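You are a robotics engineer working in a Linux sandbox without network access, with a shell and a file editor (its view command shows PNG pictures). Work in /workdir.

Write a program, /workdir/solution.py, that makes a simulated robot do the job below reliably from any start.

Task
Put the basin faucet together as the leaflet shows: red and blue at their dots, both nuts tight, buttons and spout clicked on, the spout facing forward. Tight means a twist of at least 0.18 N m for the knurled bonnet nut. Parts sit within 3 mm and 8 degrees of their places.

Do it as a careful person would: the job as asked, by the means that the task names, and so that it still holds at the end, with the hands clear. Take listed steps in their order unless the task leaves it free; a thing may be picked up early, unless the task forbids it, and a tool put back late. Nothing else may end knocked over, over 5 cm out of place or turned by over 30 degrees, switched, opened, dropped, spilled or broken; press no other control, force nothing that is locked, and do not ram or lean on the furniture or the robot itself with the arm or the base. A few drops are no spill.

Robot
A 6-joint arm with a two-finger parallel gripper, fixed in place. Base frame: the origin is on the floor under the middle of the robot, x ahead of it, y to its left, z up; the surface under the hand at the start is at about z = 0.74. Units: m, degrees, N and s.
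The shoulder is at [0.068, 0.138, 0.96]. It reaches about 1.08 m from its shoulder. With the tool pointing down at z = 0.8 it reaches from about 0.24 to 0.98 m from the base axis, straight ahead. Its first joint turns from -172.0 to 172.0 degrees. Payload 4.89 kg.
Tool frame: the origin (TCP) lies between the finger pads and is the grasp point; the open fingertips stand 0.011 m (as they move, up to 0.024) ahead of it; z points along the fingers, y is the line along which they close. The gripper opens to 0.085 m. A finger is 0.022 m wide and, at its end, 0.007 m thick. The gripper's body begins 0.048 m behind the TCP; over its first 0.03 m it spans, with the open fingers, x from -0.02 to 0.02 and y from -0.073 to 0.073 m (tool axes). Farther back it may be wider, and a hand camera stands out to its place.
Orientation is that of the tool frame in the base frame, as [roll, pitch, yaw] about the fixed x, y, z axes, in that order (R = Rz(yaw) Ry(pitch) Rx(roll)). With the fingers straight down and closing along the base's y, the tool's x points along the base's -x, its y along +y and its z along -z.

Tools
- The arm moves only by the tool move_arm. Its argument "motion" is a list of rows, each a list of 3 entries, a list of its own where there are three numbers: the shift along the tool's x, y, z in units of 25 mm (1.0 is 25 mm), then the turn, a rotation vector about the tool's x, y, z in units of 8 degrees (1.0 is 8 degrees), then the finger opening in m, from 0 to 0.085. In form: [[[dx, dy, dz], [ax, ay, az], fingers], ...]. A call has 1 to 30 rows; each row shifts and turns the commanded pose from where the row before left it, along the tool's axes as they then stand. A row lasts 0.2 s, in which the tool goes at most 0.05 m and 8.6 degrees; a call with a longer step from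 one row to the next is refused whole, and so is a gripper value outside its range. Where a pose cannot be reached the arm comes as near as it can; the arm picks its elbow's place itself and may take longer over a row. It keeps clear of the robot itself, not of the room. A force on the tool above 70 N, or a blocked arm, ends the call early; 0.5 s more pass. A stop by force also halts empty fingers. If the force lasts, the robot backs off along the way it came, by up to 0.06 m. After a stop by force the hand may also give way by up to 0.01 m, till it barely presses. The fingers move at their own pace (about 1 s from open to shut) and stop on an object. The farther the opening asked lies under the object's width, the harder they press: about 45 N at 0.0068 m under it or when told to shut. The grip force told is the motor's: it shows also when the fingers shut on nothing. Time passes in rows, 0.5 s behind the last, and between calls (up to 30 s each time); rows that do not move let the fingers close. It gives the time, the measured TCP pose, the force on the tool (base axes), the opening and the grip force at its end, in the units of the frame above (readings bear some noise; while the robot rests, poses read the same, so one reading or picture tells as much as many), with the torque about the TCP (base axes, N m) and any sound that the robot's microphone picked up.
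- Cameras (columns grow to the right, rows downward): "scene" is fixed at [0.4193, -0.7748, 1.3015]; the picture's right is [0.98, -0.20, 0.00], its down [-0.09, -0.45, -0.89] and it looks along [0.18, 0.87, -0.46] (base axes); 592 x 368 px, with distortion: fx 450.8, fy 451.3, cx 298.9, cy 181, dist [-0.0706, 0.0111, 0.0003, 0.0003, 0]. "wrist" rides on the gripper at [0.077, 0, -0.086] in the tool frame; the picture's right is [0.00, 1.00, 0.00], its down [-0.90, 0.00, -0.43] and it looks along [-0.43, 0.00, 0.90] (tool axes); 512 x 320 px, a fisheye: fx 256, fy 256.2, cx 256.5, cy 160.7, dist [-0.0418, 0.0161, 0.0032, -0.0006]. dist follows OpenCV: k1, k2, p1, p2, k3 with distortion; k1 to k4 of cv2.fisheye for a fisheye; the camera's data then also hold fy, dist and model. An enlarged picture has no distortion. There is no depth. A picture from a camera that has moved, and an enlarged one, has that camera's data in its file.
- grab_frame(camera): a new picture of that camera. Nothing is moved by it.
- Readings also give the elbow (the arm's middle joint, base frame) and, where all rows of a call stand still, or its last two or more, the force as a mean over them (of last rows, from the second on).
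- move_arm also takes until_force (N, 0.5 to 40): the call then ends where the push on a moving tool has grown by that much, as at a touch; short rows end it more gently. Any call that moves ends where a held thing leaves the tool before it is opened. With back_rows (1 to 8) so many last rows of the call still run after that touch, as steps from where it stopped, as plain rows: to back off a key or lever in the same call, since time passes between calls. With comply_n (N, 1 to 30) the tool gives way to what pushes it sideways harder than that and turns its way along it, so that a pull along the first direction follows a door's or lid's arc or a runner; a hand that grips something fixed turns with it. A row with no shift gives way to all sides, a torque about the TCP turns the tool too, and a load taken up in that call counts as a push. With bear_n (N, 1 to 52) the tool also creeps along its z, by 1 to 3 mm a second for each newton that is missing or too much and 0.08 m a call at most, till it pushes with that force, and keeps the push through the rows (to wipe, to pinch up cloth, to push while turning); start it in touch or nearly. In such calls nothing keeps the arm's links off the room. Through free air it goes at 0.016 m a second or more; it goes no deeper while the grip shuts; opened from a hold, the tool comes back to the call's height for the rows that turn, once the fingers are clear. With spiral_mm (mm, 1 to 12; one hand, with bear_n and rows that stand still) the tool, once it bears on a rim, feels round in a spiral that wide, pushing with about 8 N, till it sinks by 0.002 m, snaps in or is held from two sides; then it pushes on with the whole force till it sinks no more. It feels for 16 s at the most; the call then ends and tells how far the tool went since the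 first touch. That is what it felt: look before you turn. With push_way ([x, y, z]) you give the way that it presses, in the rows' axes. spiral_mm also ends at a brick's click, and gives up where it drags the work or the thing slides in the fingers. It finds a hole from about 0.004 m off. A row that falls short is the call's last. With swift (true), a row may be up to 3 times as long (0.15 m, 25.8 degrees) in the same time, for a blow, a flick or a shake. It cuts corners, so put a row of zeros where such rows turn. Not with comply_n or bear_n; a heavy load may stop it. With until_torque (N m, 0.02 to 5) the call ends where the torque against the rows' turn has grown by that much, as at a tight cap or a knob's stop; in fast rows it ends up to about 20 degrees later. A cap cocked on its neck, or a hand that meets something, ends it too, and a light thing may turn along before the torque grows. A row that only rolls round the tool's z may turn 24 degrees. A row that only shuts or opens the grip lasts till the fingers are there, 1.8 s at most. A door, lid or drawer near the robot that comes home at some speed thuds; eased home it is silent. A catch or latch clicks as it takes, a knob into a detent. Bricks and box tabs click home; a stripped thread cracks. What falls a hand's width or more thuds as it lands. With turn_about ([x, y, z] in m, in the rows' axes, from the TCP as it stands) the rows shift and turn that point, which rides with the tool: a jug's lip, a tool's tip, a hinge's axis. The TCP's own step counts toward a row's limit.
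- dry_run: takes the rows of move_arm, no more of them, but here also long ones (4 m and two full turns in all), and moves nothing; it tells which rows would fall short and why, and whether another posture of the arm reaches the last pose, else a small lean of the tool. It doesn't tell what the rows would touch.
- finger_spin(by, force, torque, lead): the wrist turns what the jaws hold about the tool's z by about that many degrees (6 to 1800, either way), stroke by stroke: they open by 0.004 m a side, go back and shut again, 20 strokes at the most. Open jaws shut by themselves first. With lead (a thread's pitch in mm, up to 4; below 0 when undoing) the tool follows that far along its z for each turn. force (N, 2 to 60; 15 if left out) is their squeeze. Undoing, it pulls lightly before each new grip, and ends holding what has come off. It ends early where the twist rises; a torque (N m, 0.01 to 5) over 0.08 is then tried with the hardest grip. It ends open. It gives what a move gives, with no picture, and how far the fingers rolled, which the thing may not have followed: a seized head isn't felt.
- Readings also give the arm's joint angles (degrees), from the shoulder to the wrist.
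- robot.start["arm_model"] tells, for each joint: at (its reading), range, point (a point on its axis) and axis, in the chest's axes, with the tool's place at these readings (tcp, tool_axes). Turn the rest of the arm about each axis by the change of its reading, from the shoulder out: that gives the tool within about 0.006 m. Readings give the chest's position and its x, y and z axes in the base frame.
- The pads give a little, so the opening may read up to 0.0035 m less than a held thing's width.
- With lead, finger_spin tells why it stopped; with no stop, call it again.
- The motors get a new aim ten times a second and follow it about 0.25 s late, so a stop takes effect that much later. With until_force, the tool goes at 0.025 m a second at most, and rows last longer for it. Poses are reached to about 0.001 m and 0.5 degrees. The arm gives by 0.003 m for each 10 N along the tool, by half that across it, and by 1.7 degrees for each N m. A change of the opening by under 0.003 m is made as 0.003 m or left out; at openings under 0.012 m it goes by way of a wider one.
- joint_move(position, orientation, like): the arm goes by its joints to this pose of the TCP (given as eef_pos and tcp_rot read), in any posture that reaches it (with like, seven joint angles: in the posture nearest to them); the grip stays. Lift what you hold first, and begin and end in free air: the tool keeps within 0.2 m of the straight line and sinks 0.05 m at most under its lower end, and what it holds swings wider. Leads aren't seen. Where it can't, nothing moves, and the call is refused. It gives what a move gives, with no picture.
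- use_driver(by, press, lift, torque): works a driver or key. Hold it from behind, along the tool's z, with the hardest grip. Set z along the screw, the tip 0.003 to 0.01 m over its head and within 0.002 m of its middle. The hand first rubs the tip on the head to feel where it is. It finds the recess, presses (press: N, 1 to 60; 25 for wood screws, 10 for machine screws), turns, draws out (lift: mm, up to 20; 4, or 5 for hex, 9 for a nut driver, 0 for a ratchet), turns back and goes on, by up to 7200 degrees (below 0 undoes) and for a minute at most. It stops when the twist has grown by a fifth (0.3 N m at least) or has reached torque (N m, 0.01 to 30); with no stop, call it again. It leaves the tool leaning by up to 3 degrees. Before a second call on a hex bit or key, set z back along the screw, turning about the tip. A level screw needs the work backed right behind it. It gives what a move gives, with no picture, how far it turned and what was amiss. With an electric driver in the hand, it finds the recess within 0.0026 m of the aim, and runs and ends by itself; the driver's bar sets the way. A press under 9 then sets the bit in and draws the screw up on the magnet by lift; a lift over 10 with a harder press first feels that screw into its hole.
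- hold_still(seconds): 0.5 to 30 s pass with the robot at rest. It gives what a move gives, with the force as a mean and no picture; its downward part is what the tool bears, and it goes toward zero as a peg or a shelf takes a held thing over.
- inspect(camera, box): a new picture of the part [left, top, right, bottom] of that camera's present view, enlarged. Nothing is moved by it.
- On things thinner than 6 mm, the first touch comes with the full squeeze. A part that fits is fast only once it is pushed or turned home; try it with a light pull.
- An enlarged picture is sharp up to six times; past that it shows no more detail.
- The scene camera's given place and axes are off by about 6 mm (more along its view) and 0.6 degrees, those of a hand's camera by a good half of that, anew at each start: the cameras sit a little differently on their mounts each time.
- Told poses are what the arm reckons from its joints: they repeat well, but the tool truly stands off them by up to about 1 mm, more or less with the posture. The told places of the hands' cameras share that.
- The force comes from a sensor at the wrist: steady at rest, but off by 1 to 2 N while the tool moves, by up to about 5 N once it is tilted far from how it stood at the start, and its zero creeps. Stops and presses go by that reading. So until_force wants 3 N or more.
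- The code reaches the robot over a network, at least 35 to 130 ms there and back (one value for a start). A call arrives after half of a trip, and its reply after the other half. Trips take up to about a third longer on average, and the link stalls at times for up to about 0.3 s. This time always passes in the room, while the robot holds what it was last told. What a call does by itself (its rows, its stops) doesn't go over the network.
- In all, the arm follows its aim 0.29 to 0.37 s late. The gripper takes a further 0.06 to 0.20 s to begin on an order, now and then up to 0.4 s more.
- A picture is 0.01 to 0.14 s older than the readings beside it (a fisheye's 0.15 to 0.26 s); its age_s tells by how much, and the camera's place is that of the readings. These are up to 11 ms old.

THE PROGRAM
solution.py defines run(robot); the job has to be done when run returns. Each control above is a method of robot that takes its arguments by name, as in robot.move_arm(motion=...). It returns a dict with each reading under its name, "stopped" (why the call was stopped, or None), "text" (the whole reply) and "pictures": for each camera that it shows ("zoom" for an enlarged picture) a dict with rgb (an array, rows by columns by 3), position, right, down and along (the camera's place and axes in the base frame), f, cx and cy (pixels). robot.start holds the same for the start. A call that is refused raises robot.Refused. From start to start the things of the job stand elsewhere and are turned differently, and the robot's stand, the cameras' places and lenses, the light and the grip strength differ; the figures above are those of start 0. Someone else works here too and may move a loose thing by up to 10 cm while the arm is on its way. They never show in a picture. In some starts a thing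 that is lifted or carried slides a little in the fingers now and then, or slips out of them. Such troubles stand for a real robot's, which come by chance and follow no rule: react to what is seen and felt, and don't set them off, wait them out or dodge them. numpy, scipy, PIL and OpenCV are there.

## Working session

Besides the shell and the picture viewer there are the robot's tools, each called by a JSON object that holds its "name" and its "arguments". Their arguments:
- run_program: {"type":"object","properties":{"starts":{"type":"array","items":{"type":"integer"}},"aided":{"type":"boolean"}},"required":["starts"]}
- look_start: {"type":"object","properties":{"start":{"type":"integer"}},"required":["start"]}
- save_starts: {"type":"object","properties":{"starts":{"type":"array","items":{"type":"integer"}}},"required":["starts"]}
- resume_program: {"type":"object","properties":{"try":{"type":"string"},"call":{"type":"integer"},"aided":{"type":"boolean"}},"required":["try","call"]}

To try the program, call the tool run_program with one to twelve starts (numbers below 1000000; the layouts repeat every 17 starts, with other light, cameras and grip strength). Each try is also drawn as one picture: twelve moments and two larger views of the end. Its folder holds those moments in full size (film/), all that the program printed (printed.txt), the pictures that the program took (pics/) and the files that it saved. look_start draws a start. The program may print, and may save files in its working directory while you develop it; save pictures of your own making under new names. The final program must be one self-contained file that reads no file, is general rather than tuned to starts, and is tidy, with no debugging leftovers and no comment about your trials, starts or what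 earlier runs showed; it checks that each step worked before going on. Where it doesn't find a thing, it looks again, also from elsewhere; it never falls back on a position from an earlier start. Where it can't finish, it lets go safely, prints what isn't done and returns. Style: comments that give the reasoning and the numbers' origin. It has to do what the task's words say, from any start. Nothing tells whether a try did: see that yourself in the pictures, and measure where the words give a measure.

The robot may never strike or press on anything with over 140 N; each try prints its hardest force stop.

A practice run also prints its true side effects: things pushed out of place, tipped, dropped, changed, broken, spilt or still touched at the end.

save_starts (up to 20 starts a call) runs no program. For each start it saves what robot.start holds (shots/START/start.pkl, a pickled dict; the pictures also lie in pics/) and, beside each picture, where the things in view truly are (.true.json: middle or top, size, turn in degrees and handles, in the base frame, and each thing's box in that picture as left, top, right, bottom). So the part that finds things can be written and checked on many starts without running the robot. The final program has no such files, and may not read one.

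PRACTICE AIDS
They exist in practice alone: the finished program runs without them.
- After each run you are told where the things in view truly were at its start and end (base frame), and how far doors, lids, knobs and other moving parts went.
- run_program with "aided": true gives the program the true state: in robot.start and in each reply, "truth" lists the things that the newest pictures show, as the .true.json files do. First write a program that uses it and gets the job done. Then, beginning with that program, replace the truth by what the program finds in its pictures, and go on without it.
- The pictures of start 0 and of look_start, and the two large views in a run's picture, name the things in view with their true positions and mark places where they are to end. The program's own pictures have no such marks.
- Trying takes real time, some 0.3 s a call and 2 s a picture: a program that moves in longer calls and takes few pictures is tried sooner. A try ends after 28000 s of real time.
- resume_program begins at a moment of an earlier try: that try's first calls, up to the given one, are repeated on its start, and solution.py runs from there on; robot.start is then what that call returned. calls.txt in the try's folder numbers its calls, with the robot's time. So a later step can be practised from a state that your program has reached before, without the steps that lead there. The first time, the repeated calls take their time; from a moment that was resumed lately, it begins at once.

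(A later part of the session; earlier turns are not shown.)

```bash
cd /workdir; cat src/e_arm.py src/f_world.py
```

```text
# ----------------------------------------------------------------- the arm

DOWN = pose(np.diag([-1.0, 1, -1]))  # the tool's attitude with the fingers straight down
WIDE_OPEN = 0.085


def tool_attitude(yaw, lean=0):
    """With yaw along the arm the camera is on the robot's side; lean tips the fingers toward it."""
    return turn(Z, yaw) @ DOWN @ turn(Y, lean)


def blend(start, end, share):
    """The pose that lies so far along the straight way between two."""
    swivel = untwist(inverse(start) @ end) * [0, 0, 0, share, share, share]
    return shift(share * (end - start)[:3, 3]) @ start @ twist(swivel)


def paced(way, step):
    """Poses along way(0..1), so close that each is one row of move_arm."""
    count = 1
    while True:
        poses = [way(share) for share in np.linspace(0, 1, count + 1)]
        moves = np.array([untwist(inverse(a) @ b) for a, b in zip(poses, poses[1:])])
        excess = (np.linalg.norm(moves.reshape(-1, 2, 3), axis=2) / [step, np.radians(8)]).max()
        if excess <= 1:
            return poses[1:]
        count = int(count * excess) + 1


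def straight(start, end, step):
    return paced(functools.partial(blend, start, end), step)


class Kinematics:
    """The arm's postures with the elbow up, from the lengths in the robot's own model."""

    def __init__(self, start):
        model = start["arm_model"]
        points, axes, tcp = (np.array(model[key]) for key in ("point", "axis", "tcp"))
        across, ahead = unit(axes[1]), np.array(model["tool_axes"][2])
        self.shoulder = start["chest position"] + points[0]
        self.upper, self.fore = np.linalg.norm(np.cross(np.diff(points[2:5], axis=0), across), axis=1)
        self.hand = (tcp - points[5]) @ ahead
        wrist = tcp - self.hand * ahead
        self.offset, self.neck = (wrist - points[0]) @ across, (points[4] - wrist) @ unit(axes[5])
        # Keep off the stretched elbow and off the wrist's singular posture.
        self.ranges = np.delete(model["range"], 2, axis=0)
        self.ranges[2, 0], self.ranges[4] = 8, (20, 160)

    def solve(self, tool, spare=4):
        """The joint angles, with spare degrees to their stops, and points along forearm and wrist; or None."""
        x, ahead = tool[:3, 0], tool[:3, 2]
        wrist = tool[:3, 3] - self.hand * ahead - self.shoulder
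        if np.hypot(*wrist[:2]) < 2 * self.offset:
            return None
        pan = np.arctan2(wrist[1], wrist[0]) - np.arcsin(self.offset / np.hypot(*wrist[:2]))
        out, across = np.array([[np.cos(pan), np.sin(pan), 0], [-np.sin(pan), np.cos(pan), 0]])
        neck = unit(np.cross(across, ahead))
        knuckle = wrist + self.neck * neck
        reach, height = knuckle @ out, knuckle[2]
        cosine = (reach ** 2 + height ** 2 - self.upper ** 2 - self.fore ** 2) / (2 * self.upper * self.fore)
        if abs(cosine) > 1:
            return None
        bend = np.arccos(cosine)
        lift = np.arctan2(reach, height) - np.arctan2(self.fore * np.sin(bend), self.upper + self.fore * cosine)
        angles = np.degrees([pan, lift, bend, lift + bend - np.arctan2(neck[2], -neck @ out),
                             np.arccos(ahead @ across), np.arctan2(np.cross(neck, x) @ ahead, neck @ x)])
        if (angles - spare < self.ranges[:, 0]).any() or (angles + spare > self.ranges[:, 1]).any():
            return None
        elbow = self.upper * (np.sin(lift) * out + np.cos(lift) * Z)
        chain = [elbow, knuckle - self.offset * across, knuckle, wrist]
        return angles, self.shoulder + np.vstack([np.linspace(a, b, 6) for a, b in zip(chain, chain[1:])])

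    @staticmethod
    def attitude(angles):
        pan, lift, bend, pitch, swivel, roll = angles
        return turn(Z, pan) @ turn(Y, lift + bend - pitch) @ turn(X, 90 - swivel) @ DOWN @ turn(Z, roll)

    def polar(self, point):
        """A point's distance from the first joint's axis, its bearing from there and its height."""
        return np.array([np.hypot(*(point - self.shoulder)[:2]), heading(point - self.shoulder), point[2]])

    def point(self, radius, bearing, height):
        return np.r_[self.shoulder[:2], height] + radius * turn(Z, bearing)[:3, 0]


class Arm:
    """The robot's controls in terms of poses.

    The rows of move_arm add up on a commanded pose that is never told, and the
    tool sticks up to 0.6 mm and 0.3 degrees off it. So that pose, the aim, is
    tracked here and corrected by the readings with a Kalman filter.
    """

    def __init__(self, robot):
        self.robot, self.kinematics = robot, Kinematics(robot.start)
        self.opening = WIDE_OPEN
        self.held = None  # the part in the fingers, as a body in the tool frame
        self.clicked = False  # whether a click has been heard since this was last cleared
        self.note(robot.start, resync=True)
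        self.fisheye = robot.start["pictures"]["wrist"]
        self.camera = inverse(self.tool) @ camera_pose(self.fisheye)

    def note(self, reply, resync=False):
        self.reply, self.width = reply, reply["grip_width"]
        self.force = np.array(reply["ft_force"])
        self.clicked |= any(word in str(reply.get("heard")) for word in ("snap", "click"))
        self.tool = pose(Rotation.from_euler("xyz", reply["tcp_rot"], degrees=True).as_matrix(), reply["eef_pos"])
        if resync:
            self.aim, self.doubt = self.tool, np.diag(np.repeat([1 * MM, 0.006], 3) ** 2)

    def angles(self):
        return np.delete(self.reply["joint angles"], 2)

    def correct_aim(self, travelled):
        # An error in the aim's turn becomes one of position as the tool travels.
        growth = np.eye(6)
        growth[:3, 3:] = np.cross(travelled, np.eye(3))
        self.doubt = growth @ self.doubt @ growth.T + np.diag(np.repeat([0.1 * MM, 0.0003], 3) ** 2)
        gain = self.doubt @ np.linalg.inv(self.doubt + np.diag(np.repeat([0.5 * MM, 0.004], 3) ** 2))
        change = gain @ np.r_[(self.tool - self.aim)[:3, 3], untwist(self.tool @ inverse(self.aim))[3:]]
        self.aim = pose((twist(change) @ self.aim)[:3, :3], self.aim[:3, 3] + change[:3])
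        self.doubt -= gain @ self.doubt

    def follow(self, poses, steer=True, **options):
        """Go through the poses, one a row. Returns why the robot stopped early, or None."""
        while poses:
            stretch = [self.aim, *poses[:30]]
            moves = [untwist(inverse(a) @ b) for a, b in zip(stretch, stretch[1:])]
            rows = [[(move[:3] / 0.025).tolist(), (np.degrees(move[3:]) / 8).tolist(), float(self.opening)]
                    for move in moves]
            self.aim = stretch[-1]
            reply = self.robot.move_arm(motion=rows, **options)
            self.note(reply, resync=bool(reply["stopped"]) or "bear_n" in options)
            if not reply["stopped"]:
                poses = poses[30:]
                if steer and "bear_n" not in options:
                    self.correct_aim((stretch[-1] - stretch[0])[:3, 3])
            elif "left the tool" not in reply["stopped"]:
                return reply["stopped"]
            elif self.held:
                self.held = None
                raise Setback("it slipped out of the fingers")
            else:
                # Fingers that have only pushed a part are told of its leaving too; they go on.
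                nearest = np.argmin([abs(place - self.aim).sum() for place in poses[:30]])
                poses = straight(self.aim, poses[nearest], 4 * MM) + poses[nearest + 1:]
        return None

    def move(self, poses):
        """Go through free air; a stop there is a setback."""
        if stopped := self.follow(poses):
            raise Setback(stopped)

    def feel(self, target, force, step=4 * MM):
        """Go straight toward the target till something pushes back so hard. Tells whether it did.

        The stop comes a row and a half late, which adds 5 N for each mm of step.
        """
        return bool(self.follow(straight(self.aim, target, step), steer=False, until_force=force))

    def bear(self, force, poses=None, **options):
        """Push straight down with that force, for two seconds or while going through the poses."""
        self.follow(poses or [self.aim] * 10, bear_n=force, push_way=(-self.aim[2, :3]).tolist(), **options)

    def unload(self):
        """Back the aim out of what is pressed; the arm gives 3 mm for each 10 N, half that sideways."""
        self.follow([shift(self.force * [0.15, 0.15, 0.3] * MM) @ self.aim], steer=False)
        self.note(self.reply, resync=True)

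    def fingertips(self):
        return carry(self.tool, fingertip(self.width) * Z)

    def grip(self, opening):
        self.opening = opening
        self.follow([self.aim], steer=False)

    def picture(self, point=None, size=None):
        """An enlarged picture, size wide at that point; without a point, the widest square one."""
        box = [96, 0, 416, 320]
        if point is not None:
            local = carry(inverse(self.tool @ self.camera), point)
            tilt = np.radians(angle(local, Z))
            bent = tilt * np.polyval([*self.fisheye["dist"][::-1], 1], tilt ** 2)
            middle = [self.fisheye["cx"], self.fisheye["cy"]] + self.fisheye["f"] * bent * unit(local[:2])
            # A box of 64 pixels is enlarged a little past the six times at which it stays sharp.
            half = np.clip(self.fisheye["f"] * size / 2 / np.linalg.norm(local), 32, 160)
            middle = np.clip(middle, half, [512 - half, 320 - half])
            box = np.r_[middle - half, middle + half].astype(int).tolist()
        # Pictures are up to 0.26 s older than the readings, so the arm has to be at rest.
        self.note(self.robot.hold_still(seconds=0.5))
        return self.robot.inspect(camera="wrist", box=box)["pictures"]["zoom"]


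# ------------------------------------------------- what stands where

class Table:
    """A map of the work surface: where it is bare, and how high the clutter behind it may stand."""

    def __init__(self, views, centre):
        self.grid = square(np.r_[centre[:2], TABLE], 0.85)
        seen = np.any([view.paint_at(self.grid) & GREEN for view in views], 0)
        self.bare = cv2.morphologyEx(np.uint8(seen), cv2.MORPH_OPEN, disc(0.02)) > 0
        wide = cv2.findNonZero(cv2.morphologyEx(np.uint8(self.bare), cv2.MORPH_OPEN, disc(0.06)))
        if wide is None:
            raise Setback("no table in sight")
        self.top = cv2.fillConvexPoly(np.uint8(self.bare * 0), cv2.convexHull(wide), 1) > 0
        self.rise = np.zeros(self.bare.shape)

    def at(self, layer, points):
        cells = ((points - self.grid[0, 0])[..., :2] / CELL + 0.5).astype(int).clip(0, len(layer) - 1)
        return layer[cells[..., 1], cells[..., 0]]

    def mark_clutter(self, base, known):
        """What is neither bare, nor known, nor as small as a part is the leaflet, a box or the wall."""
        strange = np.uint8(~self.bare & ~footprint(known, self.grid, 0.025))
        clutter = cv2.morphologyEx(strange, cv2.MORPH_OPEN, disc(0.07))
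        self.top &= cv2.dilate(clutter, disc(0.02)) == 0
        # The leaflet leans back at some 55 degrees and is 0.27 m high, like the tallest of the rest.
        back = base.pose[:3, 1]
        behind = (clutter > 0) & ((self.grid - base.middle()) @ back > 0)
        depth = np.cumprod([self.at(behind, self.grid - way * back) for way in np.arange(0, 0.17, CELL)], 0).sum(0)
        self.rise = np.minimum(depth * CELL * np.tan(np.radians(62)), 0.3)

    def gap(self, points):
        """How high the points stand over the table and the clutter."""
        return points[..., 2] - TABLE - self.at(self.rise, points)


class Room:
    """The things that the arm has to keep clear of, as a cloud of points over the table's map."""

    AMPLE = 0.03  # more room than this isn't told apart

    def __init__(self, kinematics, table, bodies):
        self.kinematics, self.table = kinematics, table
        self.points = np.vstack([body.skin() for body in bodies] + [[0, 0, 0]])
        self.tree = cKDTree(self.points, balanced_tree=False)

    def gap(self, points):
        return (self.table.gap(points) if self.table else points[..., 2] - TABLE).min()

    def distance(self, body):
        """From a body to the nearest thing."""
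        local = carry(inverse(body.pose), self.points)
        low, high = body.shape.corners.min(0) - self.AMPLE, body.shape.corners.max(0) + self.AMPLE
        near = local[((local > low) & (local < high)).all(1)]
        return body.shape.distance(near).min(initial=self.AMPLE)

    def clearance(self, tool, width, spare=4):
        """The least room round hand and forearm at a pose; below 0 where they touch or don't reach."""
        posture = self.kinematics.solve(tool, spare)
        hand = Body(gripper(width), tool)
        corners = carry(tool, hand.shape.corners)
        # The first two solids are the fingers, which may come close to the table.
        if posture is None or self.gap(corners[:16]) < 0.5 * MM:
            return -1
        # Forearm and wrist are under 0.055 m in radius.
        links = min(self.tree.query(posture[1], distance_upper_bound=0.1)[0].min(), self.gap(posture[1])) - 0.055
        least = min(links, self.gap(corners[16:]))
        return least if least < 0 else min(least, self.distance(hand))

    def top_near(self, places):
        """The height of the tallest thing within 0.14 m of these places, to allow for one that was moved."""
        apart = cKDTree(places[:, :2]).query(self.points[:, :2], distance_upper_bound=0.14)[0]
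        return self.points[np.isfinite(apart), 2].max(initial=TABLE)


class World:
    """The things by name, as last seen. Parts that are in the hand or lost have no entry."""

    def __init__(self, kinematics):
        self.kinematics, self.table, self.things, self.mounted = kinematics, None, {}, set()
        self.last_seen = {}  # where to begin the search for a lost part

    def others(self, *names):
        return [body for name, body in self.things.items() if name not in names]

    def room(self, *without):
        return Room(self.kinematics, self.table, self.others(*without))

    def free_spot(self, name, near):
        """A place for a part with bare table all round, well within reach and not far from near."""
        table = self.table
        free = table.top & ~footprint(self.others(name), table.grid, 0.01)
        space = cv2.distanceTransform(np.uint8(free), cv2.DIST_L2, 5) * CELL
        reach = np.linalg.norm((table.grid - self.kinematics.shoulder)[..., :2], axis=-1)
        away = np.linalg.norm(table.grid - near, axis=-1)
        score = np.minimum(space, 0.12) - np.maximum(abs(reach - 0.62) - 0.12, 0) - 0.04 * away
        return table.grid[np.unravel_index(score.argmax(), score.shape)]
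```

```bash
cd /workdir; cat src/g_scout.py src/h_hands.py
```

```text
def travel(arm, room, target):
    """Rise, swing round the first joint over the things on the way, and come down to the target."""
    kinematics, width = arm.kinematics, round(max(arm.opening, arm.width), 3)
    posture = kinematics.solve(target, 0)
    if posture is None:
        raise Setback("a place is out of reach")
    # Turning as the joints would keeps the wrist off its stops, whichever way round that is.
    first, last = arm.angles(), posture[0]
    ends = np.array([kinematics.polar(arm.aim[:3, 3]), kinematics.polar(target[:3, 3])])

    def swing(ends, share):
        return (shift(kinematics.point(*(ends[0] + share * (ends[1] - ends[0]))))
                @ kinematics.attitude(first + share * (last - first)))

    shares = np.linspace(0, 1, 15)
    direct = np.array([swing(ends, share) for share in shares])
    corners = np.vstack([gripper(width).corners] + ([carry(arm.held.pose, arm.held.shape.corners)] if arm.held else []))
    level = room.top_near(direct[:, :3, 3]) + 0.025 - (direct[:, 2, :3] @ corners.T).min()
    for higher, inward in sorted(itertools.product((0, 0.05, 0.1, 0.18), (0, 0.03, 0.07, 0.12, 0.2)), key=sum):
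        way = functools.partial(swing, np.maximum(ends - [inward, 0, 0], [0, -np.inf, level + higher]))
        if all(room.clearance(way(share), width, spare=0) > 0.012 for share in shares):
            step = 0.025 if arm.held else 0.04
            # The arm lags and cuts corners, so it rests for a row at each.
            return arm.move([*straight(arm.aim, way(0), step), way(0), *paced(way, step), way(1),
                             *straight(way(1), target, 0.025)])
    raise Setback("no clear way for the arm")


# ------------------------------------------------------------ looking about

class Scout:
    """Takes the camera round and keeps the world's picture of the things up to date."""

    def __init__(self, arm, world):
        self.arm, self.world, self.lens = arm, world, None

    def view(self, point=None, size=None):
        return View(self.arm.picture(point, size), self.lens, self.arm.tool, round(self.arm.width, 3))

    def sweep(self, radius, lean, bearings):
        """Wide pictures from an arc 0.33 m over the table, which is above all that stands on it."""
        self.arm.opening = WIDE_OPEN
        for bearing in bearings:
            place = self.arm.kinematics.point(radius, bearing, TABLE + 0.33)
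            travel(self.arm, self.world.room(), shift(place) @ tool_attitude(bearing, lean))
            yield self.arm.picture(), self.arm.tool

    def survey(self, radius, lean, bearings):
        shots = list(self.sweep(radius, lean, bearings))
        self.lens = self.lens or Lens(table_colour([picture for picture, _ in shots]))
        return [View(picture, self.lens, tool, WIDE_OPEN) for picture, tool in shots]

    def survey_far(self):
        """The back of the table, from those places of an outer arc that lie over it."""
        kinematics, table = self.arm.kinematics, self.world.table
        bearings = kinematics.polar(self.world.things["base"].middle())[1] + np.arange(54, -55, -18)
        return self.survey(0.72, -12, [bearing for bearing in bearings
                                       if table.at(table.top, kinematics.point(0.72, bearing, TABLE))])

    def look_round(self, point, size, count, hidden_by=()):
        """Close-ups of a point from directions as different as the arm and the room allow."""
        arm, room = self.arm, self.world.room()
        arm.opening, options = WIDE_OPEN, []
        for yaw, lean in itertools.product(range(0, 360, 15), range(-20, 61, 10)):
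            attitude = tool_attitude(yaw, lean)
            # The hand stays above the standing spout, the tallest of the things that may not be known yet.
            for distance in (0.3, 0.36):
                tool = shift(point - carry(attitude @ arm.camera, distance * Z)) @ attitude
                if carry(tool, gripper(WIDE_OPEN).corners)[:, 2].min() > TABLE + 0.145:
                    if room.clearance(tool, WIDE_OPEN) > 0.025:
                        options.append((tool, (tool @ arm.camera)[:3, 2], arm.kinematics.solve(tool)[0][5]))
                    break
        # What stands within 0.02 m of the point is its seat, which hides a part only partly.
        options = [o for o in options
                   if first_hit(hidden_by, point - 0.3 * o[1], o[1][None], 4 * MM)[0] > 0.28] or options
        # Views 45 degrees apart place a point well enough; past that, the least turning of the wrist decides.
        roll = arm.angles()[5]
        chosen = sorted(options, key=lambda o: angle(o[1], -Z) + 0.1 * abs(o[2] - roll))[:1]
        while len(chosen) < min(count, len(options)):
            chosen.append(max(options, key=lambda o: min(45 if count < 4 else 90, *(angle(o[1], c[1]) for c in chosen))
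                              - 0.05 * abs(o[2] - roll)))
        views = []
        for tool, _, _ in sorted(chosen, key=lambda o: o[2] * np.sign(-roll)):
            travel(arm, room, tool)
            views.append(self.view(point, size))
        return views

    def find_base(self):
        """Find the base and, on it, how the camera sits on the hand. Returns the wide views taken."""
        # The scene camera is set up to look at the work, so the search starts where its axis meets the table.
        scene = camera_pose(self.arm.robot.start["pictures"]["scene"])
        focus = scene[:3, 3] + scene[:3, 2] * (TABLE - scene[2, 3]) / scene[2, 2]
        bearing, views = self.arm.kinematics.polar(focus)[1], []
        for radius, offsets in ((0.48, np.arange(-54, 55, 18)), (0.6, np.arange(63, -64, -18))):
            views += self.survey(radius, 0, bearing + offsets)
            table = Table(views, focus)
            score, base = base_guess(views, table)
            if score < LIKELY:
                continue
            table.mark_clutter(base, [base])
            self.world.table, self.world.things["base"] = table, base
            close = self.look_round(base.middle(), 0.28, 7)
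            for reach in (8 * MM, 4 * MM, 2 * MM):
                base = fit(close + best_views(views, base.middle()), base, [], ON_TABLE, reach, calibrate=True)
            if quality(close, base, []) > LIKELY:
                self.world.things["base"] = base
                return views
        raise Setback("the faucet's base is not to be seen")

    def open_up(self):
        """Find the base, map the table and take stock of the kit."""
        world = self.world
        views = self.find_base()
        views += self.survey_far()
        world.table = Table(views, world.things["base"].middle())
        self.search(views, "rest")
        world.table.mark_clutter(world.things["base"], world.others())
        # The spout is hard to see against the leaflet and is the worst obstacle, so it gets more views.
        world.last_seen["spout"] = world.things.get("rest", world.things["base"]).middle()
        views += self.look_round(world.last_seen["spout"], 0.4, 5)
        doubtful = self.search_all(views, KIT)
        for name in doubtful:
            with contextlib.suppress(Setback):  # it is sought again when its turn comes
                self.locate(name)

    def search_all(self, views, names):
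        """Seek these things and return those that remain in doubt.

        One piece of chrome is easily taken for another. So the clear finds come
        first: they explain patches that the others might be drawn to.
        """
        for least in (SURE, FAINT):
            missing = [name for name in names if name not in self.world.things]
            scores = {name: self.search(views, name, least) for name in missing if name != "spout" or least < SURE}
        return [name for name, score in scores.items() if score < (SURE if name == "spout" else LIKELY)]

    def search(self, views, name, least=FAINT):
        """Seek a thing on what the others leave unexplained, and note it if its quality is the least asked."""
        world, table = self.world, self.world.table
        others, part, rest = world.others(), KIT.get(name), world.things.get("rest")
        if name == "rest":
            score, body = find_rest(views, table, others)
        elif part is SPOUT:
            score, body = find_spout(views, table, world.last_seen[name], others)
        else:
            fallen = name in world.last_seen
            reach = np.linalg.norm((table.grid - world.kinematics.shoulder)[..., :2], axis=-1)
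            free = table.top & (reach < 1.15) & ~footprint(others, table.grid, 0.002)
            spots = patches(views, table.grid + min(1.5 * part.middle[2], 0.02 if fallen else 0.04) * Z,
                            part.mark, part.size, free, 4)
            score, body = find_part(views, part, spots, others, fallen)
            if part is ROD and rest:
                in_holder = refit(views, [Body(ROD, rest.pose @ shift(np.r_[HOLDER, 12] * MM))], others)
                score, body = max((score, body), in_holder, key=lambda result: result[0])
        if score > least:
            world.things[name] = body
        return score

    def confirm(self, name):
        """Look closely at a part where it is thought to be, and place it exactly. Tells whether it is there."""
        world = self.world
        body, others = world.things[name], world.others(name)
        part, middle = body.shape, body.middle()
        if part is SPOUT:
            views = self.look_round(middle, 0.24, 6)
            found = refit(views, [body], others, 6 * MM)
            if found[0] < SURE:
                found = max(found, find_spout(views, world.table, middle, others), key=lambda result: result[0])
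        else:
            views = self.look_round(middle, 2 * part.radius + 0.04, 2, others)
            turned = [body.at(body.pose @ yaw) for yaw in yaws(part.period or 1, 15)]
            found = refit(views, turned, others, 4 * MM)
            if found[0] < SURE:
                found = max(found, find_part(views, part, [middle], others, True), key=lambda result: result[0])
        if found[0] > LIKELY:
            world.things[name] = found[1]
        return found[0] > LIKELY

    def locate(self, name):
        """Make sure where a part is: first where it was, then round about there, then all over the table."""
        world = self.world
        if name in world.things:
            world.last_seen[name] = world.things[name].middle()
            if self.confirm(name):
                return
        base = world.things["base"].middle()
        last_seen = world.last_seen.setdefault(name, base)
        for attempt in range(3):
            world.things.pop(name, None)
            if attempt == 1:
                bearing = self.arm.kinematics.polar(base)[1]
                views = self.survey(0.48, 0, bearing + np.arange(-54, 55, 18)) + self.survey_far()
            else:
                views = self.look_round(np.r_[last_seen[:2], TABLE + 0.02], 0.36, 5)
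            self.search_all(views, [*self.forget_moved(views), name])
            if name in world.things and self.confirm(name):
                return
        world.things.pop(name, None)
        raise Setback("it is nowhere to be seen")

    def forget_moved(self, views):
        """Drop the loose things that these views no longer show at their places, and return their names."""
        world, moved = self.world, []
        for name, body in world.things.items():
            near = best_views(views, body.middle())
            if name != "base" and name not in world.mounted and len(near) > 2:
                moved += [name] * bool(refit(near, [body], world.others(name))[0] < FAINT)
        world.last_seen.update((name, world.things.pop(name).middle()) for name in moved)
        return moved


# ------------------------------------------------------------ handling parts

# pose is the tool's in the part's frame; opening is the fingers' on their way to it.
Grip = namedtuple("Grip", "pose width opening cost working")
APPROACH = 0.05  # the hand comes to a grip, and leaves it, along the fingers for so far


def openings(width):
    """The fingers pass 9 mm from a part; where that is too wide, 4 mm."""
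    return [(round(width + 0.018, 3), 0), (round(width + 0.008, 3), 0.4)]


def from_above(fingertips, width, step, openings):
    """Grips along a part's axis, all round it in steps of so many degrees."""
    return [Grip(shift((fingertips + fingertip(width)) * Z) @ tool_attitude(spin), width, opening, cost, True)
            for opening, cost in openings for spin in range(0, 360, step)]


def working_grips(part):
    hold = part.holds[0]
    return from_above(part.fingertips, hold.width, hold.step, openings(hold.width))


def other_grips(part, places):
    """Grips from any side in which the hand comes from above, and clears the table, at all these places."""
    grips = []
    offsets = np.array(list(itertools.product((0, -6, 6), (3, 5, 8, 12, 16)))) * MM
    for hold in part.holds:
        way = hold.end - hold.start
        line = hold.start + spaced(0, 1, MM / np.linalg.norm(way))[:, None] * way
        closed, tip = gripper(round(hold.width, 3)), fingertip(hold.width)
        # A point of the hold's line comes to lie on the pad: so far aside, and so far from the fingertips.
        on_pad = np.tile(np.c_[offsets[:, 0], 0 * offsets[:, 0], tip - offsets[:, 1]], (5, 1))
        on_line = np.repeat(line[(spaced(0, len(line), len(line) / 4.5)).astype(int)], len(offsets), axis=0)
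        for spin, pitch in itertools.product(range(0, 360, hold.step), np.arange(-180, 180, 7.5)):
            axes = axes_along(unit(way)) @ tool_attitude(spin, pitch)[:3, :3]
            tilts = np.array([angle(place[:3, :3] @ axes[:, 2], -Z) for place in places])
            slants = np.array([abs(place[2, :3] @ axes[:, 1]) for place in places])
            if tilts.max() > 62 or slants.max() > 0.55:
                continue
            origins = on_line - on_pad @ axes.T
            local = (line - origins[:, None]) @ axes
            # Contact counts in full where it lies 4 mm or more inside the pad's edges.
            inside = np.minimum(0.011 - abs(local[..., 0]), 0.015 - abs(tip - 0.015 - local[..., 2]))
            contact = np.clip(inside / (4 * MM), 0, 1).sum(1)
            fingers = origins[:, None] + closed.corners[:16] @ axes.T
            lowest = np.min([carry(place, fingers)[..., 2].min(1) for place in places], 0) - TABLE
            lever = np.linalg.norm(on_line - part.middle, axis=1)
            costs = 6 / (contact + 0.1) + 8 * lever + ((tilts / 55) ** 2).sum() + 2 * slants.sum()
            costs[(lowest < np.maximum(1.2 * MM, 0.012 * slants.max())) | (contact < 3)] = np.inf
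            for index in np.argsort(costs)[:4]:
                place = pose(axes, origins[index])
                if costs[index] < np.inf and Body(closed, place).distance(part.skin[::5]).min() > -1.2 * MM:
                    grips += [Grip(place, hold.width, opening, costs[index] + cost, False)
                              for opening, cost in openings(hold.width)]
                    break
    return sorted(grips, key=lambda grip: grip.cost)


def access(room, tool, grip):
    """What it costs to come to a grip or to leave it: the less room, the more; inf if there is none."""
    if room.kinematics.solve(tool) is None:
        return np.inf
    cost = 0
    for place, width in ((tool, round(grip.width, 3)), (tool, grip.opening),
                         (tool @ shift(-APPROACH / 2 * Z), grip.opening), (tool @ shift(-APPROACH * Z), grip.opening),
                         (shift(APPROACH * Z) @ tool, round(grip.width, 3))):
        clearance = room.clearance(place, width)
        if clearance < 2 * MM:
            return np.inf
        cost += 0.5 * (1 - clearance / room.AMPLE) ** 4
    return cost


Plan = namedtuple("Plan", "cost grip goal")


class Hands:
    """Takes parts up, sees how they lie in the fingers, and puts them down."""

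    def __init__(self, arm, world, scout):
        self.arm, self.world, self.scout = arm, world, scout
        self.grip = None  # the last one taken

    def plan(self, name, grips, goals):
        """The best way to take a part and to bring it to one of the goals (pose and cost), or None."""
        body, room, solve = self.world.things[name], self.world.room(name), self.arm.kinematics.solve
        best = Plan(np.inf, None, None)
        for grip in grips:
            if grip.cost >= best.cost:
                break
            tool = body.pose @ grip.pose
            cost = grip.cost + access(room, tool, grip)
            if cost >= best.cost:
                continue
            roll = solve(tool)[0][5]
            cost += abs(roll - self.arm.angles()[5]) / 900
            reachable = [(cost + extra + abs(posture[0][5] - roll) / 900, index)
                         for index, (goal, extra) in enumerate(goals) if (posture := solve(goal @ grip.pose))]
            for so_far, index in sorted(reachable)[:8]:
                goal = goals[index][0]
                if so_far < best.cost and (total := so_far + access(room, goal @ grip.pose, grip)) < best.cost:
                    best = Plan(total, grip, goal)
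        return best if best.grip else None

    def close_on(self, name, grip):
        """Go to a part, check that it is still there, and close the fingers on it."""
        arm, world = self.arm, self.world
        body = world.things[name]
        tool = body.pose @ grip.pose
        self.grip, arm.opening = grip, grip.opening
        travel(arm, world.room(), tool @ shift(-APPROACH * Z))
        view = self.scout.view(body.middle(), 2 * body.shape.radius + 0.02)
        score, seen = best_fit([view], [body], world.others(name), freedom((3, 3, 0), (0, 0, 0)), 3 * MM)
        if score < 0.8 * LIKELY or np.linalg.norm(seen.middle() - body.middle()) > 4 * MM:
            raise Setback("it is no longer where it was seen")
        if arm.feel(tool, 7):
            raise Setback("the fingers met something on their way")
        # 7 mm under a rigid part's width gives the full squeeze; the soft seal gives way by as much.
        arm.grip(max(grip.width - 7 * MM, 0))
        if body.shape is not SEAL and not -4 * MM < arm.width - grip.width < 2.5 * MM:
            raise Setback("the fingers did not close on it")
        # The fingers centre the part between them; the other ways it lies as the tool came to stand.
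        arm.held = body.at(shift((inverse(arm.tool) @ tool)[:3, 3] * [1, 0, 1]) @ inverse(grip.pose))
        del world.things[name]

    def lift(self, plumb):
        """Raise the held part; unless plumb, at the slant that best frees it from what it leans on."""
        arm, room, way = self.arm, self.world.room(), Z
        if not plumb:
            ways = [Z] + [unit(Z + slant * out) for slant in (0.4, 1) for out in circle(1, 1)]
            width = round(arm.width, 3)

            def freeness(way):
                tools = [shift(way * far) @ arm.tool for far in np.linspace(0.01, APPROACH, 5)]
                return 0.02 * way[2] + sum(min(room.distance(arm.held.at(tool @ arm.held.pose)),
                                               room.clearance(tool, width), 8 * MM) for tool in tools)
            way = max(ways, key=freeness)
        if arm.feel(shift(APPROACH * way) @ arm.aim, 14):
            raise Setback("it is caught on something")

    def check_held(self):
        """See how the part lies in the fingers: it may have slid or swung between the pads."""
        arm, others, axes = self.arm, self.world.others(), self.arm.tool[:3, :3]
        shape = squeezed_seal(arm.held.pose[1, :3]) if arm.held.shape is SEAL else arm.held.shape
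        body = Body(shape, self.held_pose())
        views = [self.scout.view(body.middle(), 2 * shape.radius + 0.025)]
        score, seen = best_fit(views, [body], others, freedom((0.3, 0, 0), (0, 0, 0), axes), 1.5 * MM)
        pads = carry(arm.tool, (fingertip(arm.width) - 6 * MM) * Z)
        sinking = unit(axes[2, 1] * axes[:, 1] - Z)
        guesses = [body.at(shift(slid * MM * sinking) @ about(pads, turn(axes[:, 1], swung)) @ body.pose)
                   for slid in (0, 3, 6, 10) for swung in (0, -7, 7, -16, 16)]
        slid_score, slid = best_fit(views, guesses, others, freedom((3, 0.2, 3), (0.2, 6, 0.2), axes), 3 * MM)
        if max(score, slid_score) < 0.8 * FAINT:
            raise Setback("it can't be made out in the fingers")
        # One picture misjudges depth by 1 mm and tilt by 2 degrees, so only more than that is believed.
        change = untwist(inverse(seen.pose) @ slid.pose)
        if slid_score > score + 0.03 and (np.linalg.norm(slid.middle() - seen.middle()) > 1.5 * MM
                                          or np.linalg.norm(change[3:]) > np.radians(3.5)):
            seen = slid
        arm.held = arm.held.at(inverse(arm.tool) @ seen.pose)

    def held_pose(self):
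        return self.arm.tool @ self.arm.held.pose

    def over(self, goal, height):
        """The tool's pose that has the held part so high over a goal."""
        return shift(height * Z) @ goal @ inverse(self.arm.held.pose)

    def hover(self, goal, height):
        """Carry the held part to so high over a goal, and set it right there by a look."""
        travel(self.arm, self.world.room(), self.over(goal, height))
        self.check_held()
        self.arm.move(straight(self.arm.aim, self.over(goal, height), 0.01))

    def let_go(self, name, level=None):
        """Open and withdraw. level is the height of the part's foot, if a push has made it slide in the pads."""
        arm, place = self.arm, self.held_pose()
        place[2, 3] = level or place[2, 3]
        self.world.things[name], arm.held = arm.held.at(place), None
        arm.grip(self.grip.opening)
        self.withdraw()

    def withdraw(self):
        self.arm.feel(self.arm.aim @ shift(-APPROACH * Z), 12)

    def put_down(self, name, goal):
        """Set the held part on the table, by feel."""
        self.arm.feel(self.over(goal, -6 * MM), 4, 2 * MM)
        self.let_go(name)
        self.world.things[name] = self.world.things[name].at(goal)

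    def clear(self, name):
        """After a setback, get the hand empty and clear; a part that is still in it goes back to the table."""
        arm = self.arm
        if arm.held:
            arm.unload()
            self.lift(plumb=True)
            place = self.held_pose()
            goal = resting(arm.held.shape, pose(place[:3, :3]), self.world.free_spot(name, place[:3, 3])).pose
            travel(arm, self.world.room(), self.over(goal, 0.03))
            self.put_down(name, goal)
        elif arm.opening < WIDE_OPEN:
            arm.unload()
            arm.grip(max(arm.width, self.grip.opening))
            self.withdraw()

    def set_aside(self, name):
        """Move a part that is too far, hemmed in or the wrong way up to a free spot, and right it."""
        body = self.world.things[name]
        part, spot = body.shape, self.world.free_spot(name, body.middle())
        # The hand tilts by 60 degrees at most, so what is upside down is first laid on its side.
        lying = [turn(X, side) @ turn(Z, spin) for side in (90, -90) for spin in ((0,) if part is SPOUT else (0, 45, 90))]
        for attitudes in ([lying] if part in (SPOUT, ROD) else [[np.eye(4)], lying]):
            plans = []
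            for attitude in attitudes:
                place = resting(part, attitude, spot).pose
                goals = [(about(spot, yaw) @ place, 0) for yaw in yaws(360, 30)]
                plans.append(self.plan(name, other_grips(part, [body.pose, place]), goals))
            if plan := min(filter(None, plans), key=lambda plan: plan.cost, default=None):
                self.close_on(name, plan.grip)
                self.lift(plumb=False)
                self.hover(plan.goal, 0.025)
                return self.put_down(name, plan.goal)
        raise Setback("there is no way to take hold of it")
```

```bash
cd /workdir; cat src/i_job.py; cat dev/tail.py; cat tmp/lib.py; cat dev/mk.sh; cat tmp/ed.py
```

```text
# ------------------------------------------------------------------ the job

# Heights of a part's foot over the table, in mm: clear of all that stands at its
# seat, past the last ledge on which it can catch on its way down, and home.
Heights = namedtuple("Heights", "clear entered home")
Step = namedtuple("Step", "name place heights finish")

# Push fits take 45 N at most, and 52 N is all that the arm can bear on them with.
PUSHES = (26, 38, 46, 52, 52)


class Assembly:
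    """The leaflet's steps: each is tried till a look at the result bears it out."""

    def __init__(self, robot):
        self.arm = Arm(robot)
        self.world = World(self.arm.kinematics)
        self.scout = Scout(self.arm, self.world)
        self.hands = Hands(self.arm, self.world, self.scout)
        self.silent = set()

    def steps(self):
        base = self.world.things["base"]
        views = self.scout.look_round(carry(base.pose, np.r_[0, DOTS[0][1], 21] * MM), 0.26, 2)
        dots = [square(carry(base.pose, np.r_[dot, 21] * MM), 3 * MM, MM) for dot in DOTS]
        redness = [paint_share(views, dot, RED).mean() - paint_share(views, dot, BLUE).mean() for dot in dots]
        if abs(redness[0] - redness[1]) < 0.2:
            raise Setback("the red and the blue dot are not to be seen")
        valves = dict(zip(("hot", "cold"), SOCKETS if redness[0] > redness[1] else SOCKETS[::-1]))
        layers = (("cartridge", Heights(66, 48, 34), self.push_home),
                  ("nut", Heights(104, 52.5, 44.4), self.screw_down),
                  ("cover", Heights(104, 32.5, 30), self.leave),
                  ("handle", Heights(104, 75.5, 72.8), self.leave),
                  ("button", Heights(106, 93, 90), self.click_on))
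        return [*(Step(f"{side} {kind}", socket, heights, finish)
                  for kind, heights, finish in layers for side, socket in valves.items()),
                Step("seal", POST, Heights(72, 62, 35), self.push_over),
                Step("spout", POST, Heights(72, 50, 42.3), self.swing_and_click),
                Step("lift rod", GUIDE, Heights(66, 38, 32), self.leave)]

    def seat(self, step):
        """The part's pose at home. The spout's x, and so its nozzle, points to the base's front."""
        return self.world.things["base"].pose @ shift(np.r_[step.place, step.heights.home] * MM) @ turn(Z, -90)

    def seats(self, step):
        """The poses at which the part may be put on, each with a cost."""
        part = KIT[step.name]
        if part is SPOUT:
            # It swivels till it clicks, so it may go on askew if the hand needs the room beside a valve.
            return [(self.seat(step) @ turn(Z, yaw), abs(yaw) / 300) for yaw in range(-50, 51, 10)]
        return [(self.seat(step) @ yaw, 0) for yaw in yaws(360, part.period or 30)]

    def is_on(self, step):
        """Whether the part has been put on its seat, home or not."""
        place = self.world.things[step.name].pose
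        return (np.linalg.norm((place - self.seat(step))[:2, 3]) < 5 * MM and place[2, 2] > 0.9
                and height_of(place) < step.heights.clear - 6)

    def bring(self, step):
        """Put the part on its seat from wherever it lies, and keep hold of it."""
        name, part, hands = step.name, KIT[step.name], self.hands
        # What lies upside down and far away has to be set aside three times.
        for _ in range(4):
            self.scout.locate(name)
            if self.is_on(step):
                return
            body = self.world.things[name]
            plan = upright(body) and hands.plan(name, working_grips(part), self.seats(step))
            if not plan and part in (SPOUT, ROD):
                plan = hands.plan(name, other_grips(part, [body.pose, self.seat(step)]), self.seats(step))
            if plan:
                hands.close_on(name, plan.grip)
                hands.lift(plumb=plan.grip.working and part is not SPOUT)
                hands.hover(plan.goal, (step.heights.clear - step.heights.home) * MM)
                return self.work_down(step)
            hands.set_aside(name)
        raise Setback("it could not be brought into a good grip")

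    def work_down(self, step):
        """Lower the held part. Where it catches, feel round for the way in; where it wedges, rock it."""
        arm, hands = self.arm, self.hands
        # A squeezed seal's hole is too narrow for the post, so it is only set on the post's tip.
        lowest = 59 if arm.held.shape is SEAL else step.heights.home - 2
        for rocking in (0, 0, 2, 0, 3, 0, None):
            arm.feel(shift((lowest - height_of(hands.held_pose())) * MM * Z) @ arm.aim, 4, 2 * MM)
            if height_of(hands.held_pose()) < step.heights.entered:
                return
            if rocking == 0:
                arm.bear(10, spiral_mm=3)
            elif rocking:
                turns = [turn(axis, side * rocking) for side in (1, -1) for axis in (X, Y, 1.5 * Z)] + [np.eye(4)]
                arm.bear(12, [about(hands.held_pose()[:3, 3], rock) @ arm.aim for rock in turns for _ in range(3)])
            arm.unload()
        raise Setback("it does not go on")

    def hold(self, step):
        """Have the part, which is on its seat, in the working grip and as far down as it goes freely."""
        arm, hands = self.arm, self.hands
        if arm.held and hands.grip.working:
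            return
        if arm.held:
            hands.let_go(step.name)
            if not (self.scout.confirm(step.name) and self.is_on(step)):
                raise Setback("it did not stay on its seat")
        body = self.world.things[step.name]
        plan = hands.plan(step.name, working_grips(body.shape), [(body.pose, 0)])
        if not plan:
            raise Setback("there is no room to take hold of it")
        hands.close_on(step.name, plan.grip)
        self.work_down(step)

    def press(self, done):
        """Bear down ever harder till it is done, and once more to be sure."""
        for force in PUSHES:
            self.arm.bear(force)
            if done():
                break
        self.arm.bear(force)
        self.arm.unload()

    def tamp(self, step, top, width, done):
        """Press on the part's top with the empty fingertips, which stand width apart."""
        arm, world = self.arm, self.world
        world.things[step.name] = Body(KIT[step.name], self.seat(step))
        # The fingers pass closer to the post than a plan allows, so they are planned for a little wider.
        grips = from_above(top * MM, width + 3 * MM, 15, [(width + 3 * MM, 0)])
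        plan = self.hands.plan(step.name, grips, [(self.seat(step), 0)])
        if not plan:
            raise Setback("there is no room to press on it")
        tool = self.seat(step) @ plan.grip.pose
        travel(arm, world.room(), shift(APPROACH * Z) @ tool)
        arm.grip(width)
        arm.feel(shift(-2 * MM * Z) @ tool, 5, 3 * MM)
        self.press(done)
        self.hands.withdraw()

    # The ways to finish a step. Each begins with the part on its seat.

    def leave(self, step):
        """Covers, handles and the rod just rest in their places."""
        if not self.arm.held:
            self.hold(step)
        self.hands.let_go(step.name)

    def push_home(self, step):
        """The pads slip at some 20 N; the fingertips then push on the cartridge's neck, 37 mm over its foot."""
        self.hold(step)
        self.press(lambda: height_of(self.arm.fingertips()) < step.heights.home + 38.5)
        self.hands.let_go(step.name, self.seat(step)[2, 3])

    def screw_down(self, step):
        """0.25 N m leaves a good margin over the 0.18 asked for. The thread has three turns of 1.75 mm."""
        arm = self.arm
        self.hold(step)
        self.world.things[step.name], arm.held = Body(NUT, self.seat(step)), None
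        for _ in range(4):
            arm.note(arm.robot.finger_spin(by=1080, force=15, torque=0.25, lead=1.75), resync=True)
            if stopped := arm.reply["stopped"]:
                break
        arm.opening = arm.width
        self.hands.withdraw()
        if "rose to the torque" not in str(stopped):
            raise Setback("it does not get tight")

    def click_on(self, step):
        if self.arm.held:
            self.hands.let_go(step.name)
        self.tamp(step, 10.8, 0, lambda: self.arm.clicked)
        self.demand_click(step)

    def push_over(self, step):
        """The seal rounds out as the fingers ease off; they then straddle the post and push it down."""
        arm = self.arm
        if arm.held:
            arm.grip(0.0275)
            self.hands.let_go(step.name)
        self.tamp(step, 8, 0.021, lambda: height_of(arm.fingertips()) < step.heights.home + 9)

    def swing_and_click(self, step):
        """Once it has clicked the spout no longer swivels, so it is turned to the front first."""
        arm, hands, seat = self.arm, self.hands, self.seat(step)
        self.hold(step)
        # It hangs a little askew on its post, too, which would jam it.
        now = hands.held_pose()
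        goal = pose(seat[:3, :3], np.r_[seat[:2, 3], now[2, 3]])
        arm.follow(paced(lambda share: blend(now, goal, share) @ inverse(now) @ arm.aim, 2 * MM),
                   steer=False, until_force=25)
        self.press(lambda: arm.clicked)
        hands.let_go(step.name, seat[2, 3])
        self.demand_click(step)

    def demand_click(self, step):
        """A click moves a part by only 2 mm, too little to be sure of by eye, so a silent one gets a second go."""
        if self.arm.clicked:
            return
        if step.name not in self.silent:
            self.silent.add(step.name)
            raise Setback("it has not clicked")
        print(f"No click was heard from the {step.name}, though it was pressed twice with all force.")

    def sits(self, step, views):
        """Whether the pictures show the part home, with a margin to the task's 3 mm and 8 degrees."""
        world, seat = self.world, self.seat(step)
        body, part = world.things[step.name], KIT[step.name]
        skew = skew_of(body.pose, seat, part.period)
        guesses = [body, *(body.at(shift(high * MM * Z) @ seat @ turn(Z, skew)) for high in (0, 2, 5, 9))]
        score, body = best_fit(views, guesses, world.others(step.name), freedom((1, 1, 3), (3, 3, 10)), 3 * MM)
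        world.things[step.name] = body
        return (score > FAINT and np.linalg.norm((body.pose - seat)[:3, 3]) < 2.7 * MM
                and angle(body.pose[:3, 2], Z) < 6 and abs(skew_of(body.pose, seat, part.period)) < 6)

    def check(self, step):
        part = KIT[step.name]
        views = self.scout.look_round(carry(self.seat(step), part.middle), 2 * part.radius + 0.03, 3,
                                      self.world.others(step.name))
        if not self.sits(step, views):
            raise Setback("it does not sit right")

    def mount(self, step):
        self.arm.clicked = False
        for _ in range(6):
            try:
                self.hands.clear(step.name)
                self.bring(step)
                step.finish(step)
                self.check(step)
                self.world.mounted.add(step.name)
                return print(f"The {step.name} is on.")
            except Setback as setback:
                print(f"The {step.name}: {setback}.")
                self.world.last_seen[step.name] = self.arm.fingertips()
        self.hands.clear(step.name)
        raise Setback(f"the {step.name} could not be put on")

    def work(self):
        self.scout.open_up()
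        for step in self.steps():
            self.mount(step)


def run(robot):
    assembly = Assembly(robot)
    try:
        assembly.work()
    except (Setback, robot.Refused) as trouble:
        print(f"Stopped: {trouble}. Not done:", ", ".join(name for name in KIT if name not in assembly.world.mounted))


# ---- development tail
import pickle, time, traceback, os
np.set_printoptions(precision=2, suppress=True, linewidth=200)
_LOG, _TRUTH, _CTX, _JOB, _CALLS = [], {}, [], [], [0]
_NAMES = {id(v): k.split()[-1] for k, v in KIT.items()} | {id(BASE): 'base', id(REST): 'rest'}
def _fmt(x):
    if isinstance(x, Body):
        s = f"<{_NAMES.get(id(x.shape))} {(x.middle()-[0,0,TABLE])*1e3} up{x.pose[2,2]:.2f} yaw{heading(x.pose[:3,0]):.0f}"
        T = [t for n, L in _TRUTH.items() for t in L if {'cartridge':'cartridge','rod':'rod','rest':'rest','spout':'faucet spout'}.get(_NAMES.get(id(x.shape)), _NAMES.get(id(x.shape), '?')) in n]
        if T: s += f" err{min(((x.middle()-t['centre'])*1e3 for t in T), key=np.linalg.norm).round(1)}"
        return s + ">"
    if isinstance(x, Plan): return f"Plan({x.cost:.2f} w{x.grip.opening} {'work' if x.grip.working else 'other'} {untwist(x.grip.pose)[:3]*1e3} z{x.grip.pose[:3,2]})"
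    if isinstance(x, Step): return x.name
    if isinstance(x, (float, np.floating)): return f"{x:.3g}"
    if isinstance(x, tuple) and len(x) == 2: return f"({_fmt(x[0])},{_fmt(x[1])})"
    if isinstance(x, (str, bool, int, np.bool_)): return str(x)
    return ''
def _trace(owner, name, after=None, quiet=False):
    f = getattr(owner, name) if owner else globals()[name]
    def g(*a, **k):
        _CTX.append(name + ':' + ','.join(filter(None, map(_fmt, a)))[:40]); t0 = time.process_time(); n0 = len(_LOG)
        try: r = f(*a, **k)
        finally: label = _CTX.pop()
        arm = _JOB[0].arm
        if not quiet: print(f"{arm.reply['time_s']:6.1f} #{_CALLS[0]} p{len(_LOG)} {' '*len(_CTX)}{label} -> {_fmt(r)} {after(_JOB[0], *a) if after else ''}", flush=True)
        return r
    setattr(owner, name, g) if owner else globals().__setitem__(name, g)
def _state(j, *a):
    arm = j.arm; s = f"F{arm.force} w{arm.width} g{arm.reply['finger_force']} {'CLICKED' * arm.clicked} {(arm.reply['stopped'] or '')[8:50]}"
    if arm.held and 'base' in j.world.things: s = f"held@{carry(inverse(j.world.things['base'].pose), (arm.tool @ arm.held.pose)[:3,3])*1e3} " + s
    else: s = f"tip {(arm.tool[2,3]-TABLE-fingertip(arm.width))*1e3:.1f} " + s
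    return s
def _held(j, *a):
    h = j.arm.held
    return f"{untwist(h.pose)[:3]*1e3} axis{h.pose[:3,2]*57.3} {_fmt(h.at(j.arm.tool @ h.pose))}"
_trace(Scout, 'find_base', lambda j, *a: f"{untwist(j.world.things['base'].pose)[[0,1,5]]*[1e3,1e3,57.3]} mount {untwist(j.scout.lens.mount)*1e3}")
_trace(Scout, 'search', lambda j, s, v, n, *a: _fmt(j.world.things.get(n)))
_trace(Scout, 'confirm', lambda j, s, n: _fmt(j.world.things.get(n)))
_trace(Hands, 'plan'); _trace(Hands, 'close_on', _held); _trace(Hands, 'check_held', _held); _trace(Hands, 'set_aside'); _trace(Hands, 'let_go', quiet=True)
_trace(Arm, 'feel', _state); _trace(Arm, 'bear', _state); _trace(Arm, 'unload', _state)
for _n in ('refit', 'find_spout', 'base_guess'): _trace(None, _n, quiet=_n == 'refit')
_bf = best_fit
def best_fit(*a, **k):
    r = _bf(*a, **k)
    c = [x.split(':')[0] for x in _CTX]
    if c and (c[-1] in ('close_on', 'sits', 'check_held') or c[-2:] == ['confirm', 'refit']): print('            fit', c[-1], _fmt(r))
    return r
_trace(Assembly, 'sits', lambda j, s, st, v: f"{untwist(inverse(j.seat(st)) @ j.world.things[st.name].pose)*[1e3,1e3,1e3,57.3,57.3,57.3]}")
_trace(Assembly, 'screw_down', _state); _trace(Hands, 'clear', quiet=True)
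_pic = Arm.picture
def _picture(self, *a):
    z = _pic(self, *a); j = _JOB[0]
    _LOG.append(dict(z, rgb=cv2.imencode('.png', z['rgb'])[1], tool=self.tool, w=round(self.width, 3), ctx=list(_CTX), truth={k: list(v) for k, v in _TRUTH.items()}, t=self.reply['time_s'],
                     things={k: b.pose for k, b in j.world.things.items()}, held=self.held and self.held.pose, lens=j.scout.lens and (j.scout.lens.mount, j.scout.lens.green)))
    return z
Arm.picture = _picture
class _Robot:
    def __init__(s, r): s.r, s.start, s.Refused = r, r.start, r.Refused
    def __getattr__(s, n):
        def call(**k):
            r = getattr(s.r, n)(**k); _CALLS[0] += 1
            new = {}
            for t in r.get('truth') or []: new.setdefault(t['name'], []).append(t)
            if n == 'inspect':
                for k_, L in new.items():
                    old = [o for o in _TRUTH.get(k_, []) if all(np.linalg.norm(np.subtract(o['centre'], t['centre'])) > 0.03 for t in L)]
                    _TRUTH[k_] = L + old[:3]
            if n == 'finger_spin': print('            spin', r['eef_pos'], r.get('fingers rolled'), r['stopped'], r.get('heard'))
            elif r.get('heard') or (r.get('stopped') and 'as much as was asked' not in r['stopped']): print('            !!', n, r.get('heard'), r['stopped'])
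            return r
        return call
_mount = Assembly.mount
def _mount2(self, step):
    w = self.world
    pickle.dump(dict(last_seen=dict(w.last_seen), things={k: b.pose for k, b in w.things.items()}, mounted=set(w.mounted), table=w.table.__dict__, lens=(self.scout.lens.mount, self.scout.lens.green), start=self.arm.robot.start, call=_CALLS[0]),
                open(f"state_{step.name.replace(' ', '_')}.pkl", 'wb'))
    print(f"==== {step.name} #{_CALLS[0]} cpu {time.process_time():.0f}")
    return _mount(self, step)
Assembly.mount = _mount2
_init = Assembly.__init__
def _init2(self, robot): _JOB.append(self); _init(self, robot)
Assembly.__init__ = _init2
def _shape(n): return {'base': BASE, 'rest': REST}.get(n) or KIT[n]
def _load(j, S):
    w = j.world; w.things = {k: Body(_shape(k), p) for k, p in S['things'].items()}; w.mounted = S['mounted']; w.last_seen = S.get('last_seen', {})
    w.table = Table.__new__(Table); w.table.__dict__ = S['table']; j.scout.lens = Lens(S['lens'][1]); j.scout.lens.mount = S['lens'][0]
_run = run
import builtins
_SAID = []
def print(*a, **k):
    t = ' '.join(map(str, a))
    if (t.startswith('The ') and not t.endswith('is on.')) or t.startswith('Stopped') or t.startswith('Traceback'): _SAID.append(t[-110:])
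    builtins.print(*a, **k)
def run(robot):
    r = _Robot(robot)
    try:
        if 'arm_model' in robot.start and not _HOOK: _run(r)
        else:
            S = pickle.load(open(_STATE, 'rb')) if 'arm_model' not in robot.start else None
            j = Assembly.__new__(Assembly)
            if S:
                now = r.start; r.start = S['start']; j.__init__(r); j.arm.note(now, resync=True); j.arm.opening = j.arm.width; _load(j, S); _CALLS[0] = S['call']
            else: j.__init__(r); j.scout.open_up()
            if _HOOK: _HOOK(j)
            else:
                for step in j.steps():
                    if step.name not in j.world.mounted: j.mount(step)
    except Exception: traceback.print_exc(); print(traceback.format_exc()[-900:])
    pickle.dump(_LOG, open('log.pkl', 'wb'))
    print(' ' * 3000); print('; '.join(_SAID)[-500:])
    print(f"END mounted {len(_JOB[0].world.mounted)} t {_JOB[0].arm.reply['time_s']} calls {_CALLS[0]} pics {len(_LOG)} cpu {time.process_time():.0f}")
_HOOK = _STATE = None
import sys, pickle, os, subprocess
subprocess.run(['python3','/workdir/src/build.py'])
exec(open('/workdir/dev/sol.py').read())
np.set_printoptions(precision=2, suppress=True, linewidth=200)
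def shape_of(n): return {'base': BASE, 'rest': REST}.get(n) or KIT[n]
class FakeRobot:
    def __init__(s, start): s.start = start
    class Refused(Exception): pass
def load_state(run, step):
    S = pickle.load(open(f"/workdir/runs/{run}/state_{step.replace(' ','_')}.pkl", 'rb'))
    j = Assembly(FakeRobot(S['start'])); w = j.world
    w.things = {k: Body(shape_of(k), p) for k, p in S['things'].items()}; w.mounted = S['mounted']
    w.table = Table.__new__(Table); w.table.__dict__ = S['table']; j.scout.lens = Lens(S['lens'][1]); j.scout.lens.mount = S['lens'][0]
    return j
def load_log(run):
    L = pickle.load(open(f"/workdir/runs/{run}/log.pkl", 'rb'))
    return L
def view_of(e, lens=None):
    if lens is None:
        lens = Lens(e['lens'][1]); lens.mount = e['lens'][0]
    return View(dict(e, rgb=cv2.imdecode(e['rgb'], 1)), lens, e['tool'], e['w'])
def things_of(e): return {k: Body(shape_of(k), p) for k, p in e['things'].items()}
def drawn(e, bodies=(), v=None, colour=(255,0,255), size=400):
    img = cv2.imdecode(e['rgb'], 1).copy(); v = v or view_of(e)
    for b in bodies:
        p = edge_samples(v, b, [], 1e-3)[0]
        for x, y in v.pixels(p): cv2.circle(img, (int(round(x)), int(round(y))), 0, colour, -1)
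    return cv2.resize(img, (size, size), interpolation=cv2.INTER_AREA)
def sheet(imgs, cols=4, out='/workdir/tmp/m.png'):
    imgs = list(imgs); imgs += [imgs[0]*0]*(-len(imgs) % cols)
    cv2.imwrite(out, np.vstack([np.hstack(imgs[i:i+cols]) for i in range(0, len(imgs), cols)])[..., ::-1])
def table_map(j, size=600):
    t = j.world.table; img = np.zeros((*t.bare.shape, 3), np.uint8)
    img[..., 1] = 90*t.bare + 60*t.top; img[..., 0] = (t.rise/0.3*200 + 55*(t.rise > 0)); img[..., 2] = 255*footprint(j.world.others(), t.grid, 0.001)
    return cv2.resize(img[::-1], (size, size), interpolation=cv2.INTER_NEAREST)
#!/bin/bash
# mk.sh [extra.py] : dev build with tail
cd /workdir; python3 src/build.py; cat dev/sol.py dev/tail.py $1 > solution.py; python3 -m py_compile solution.py && python3 -m pyflakes dev/sol.py 2>/dev/null; wc -l dev/sol.py
def sub(f, a, b, n=1):
    f='/workdir/'+f; s=open(f).read(); assert s.count(a)>=1, (f,a); open(f,'w').write(s.replace(a,b) if n==0 else s.replace(a,b,n))
def cut(f, a, b, new):
    f='/workdir/'+f; s=open(f).read(); i=s.index(a); j=s.index(b,i) if b else len(s); open(f,'w').write(s[:i]+new+s[j:])
```

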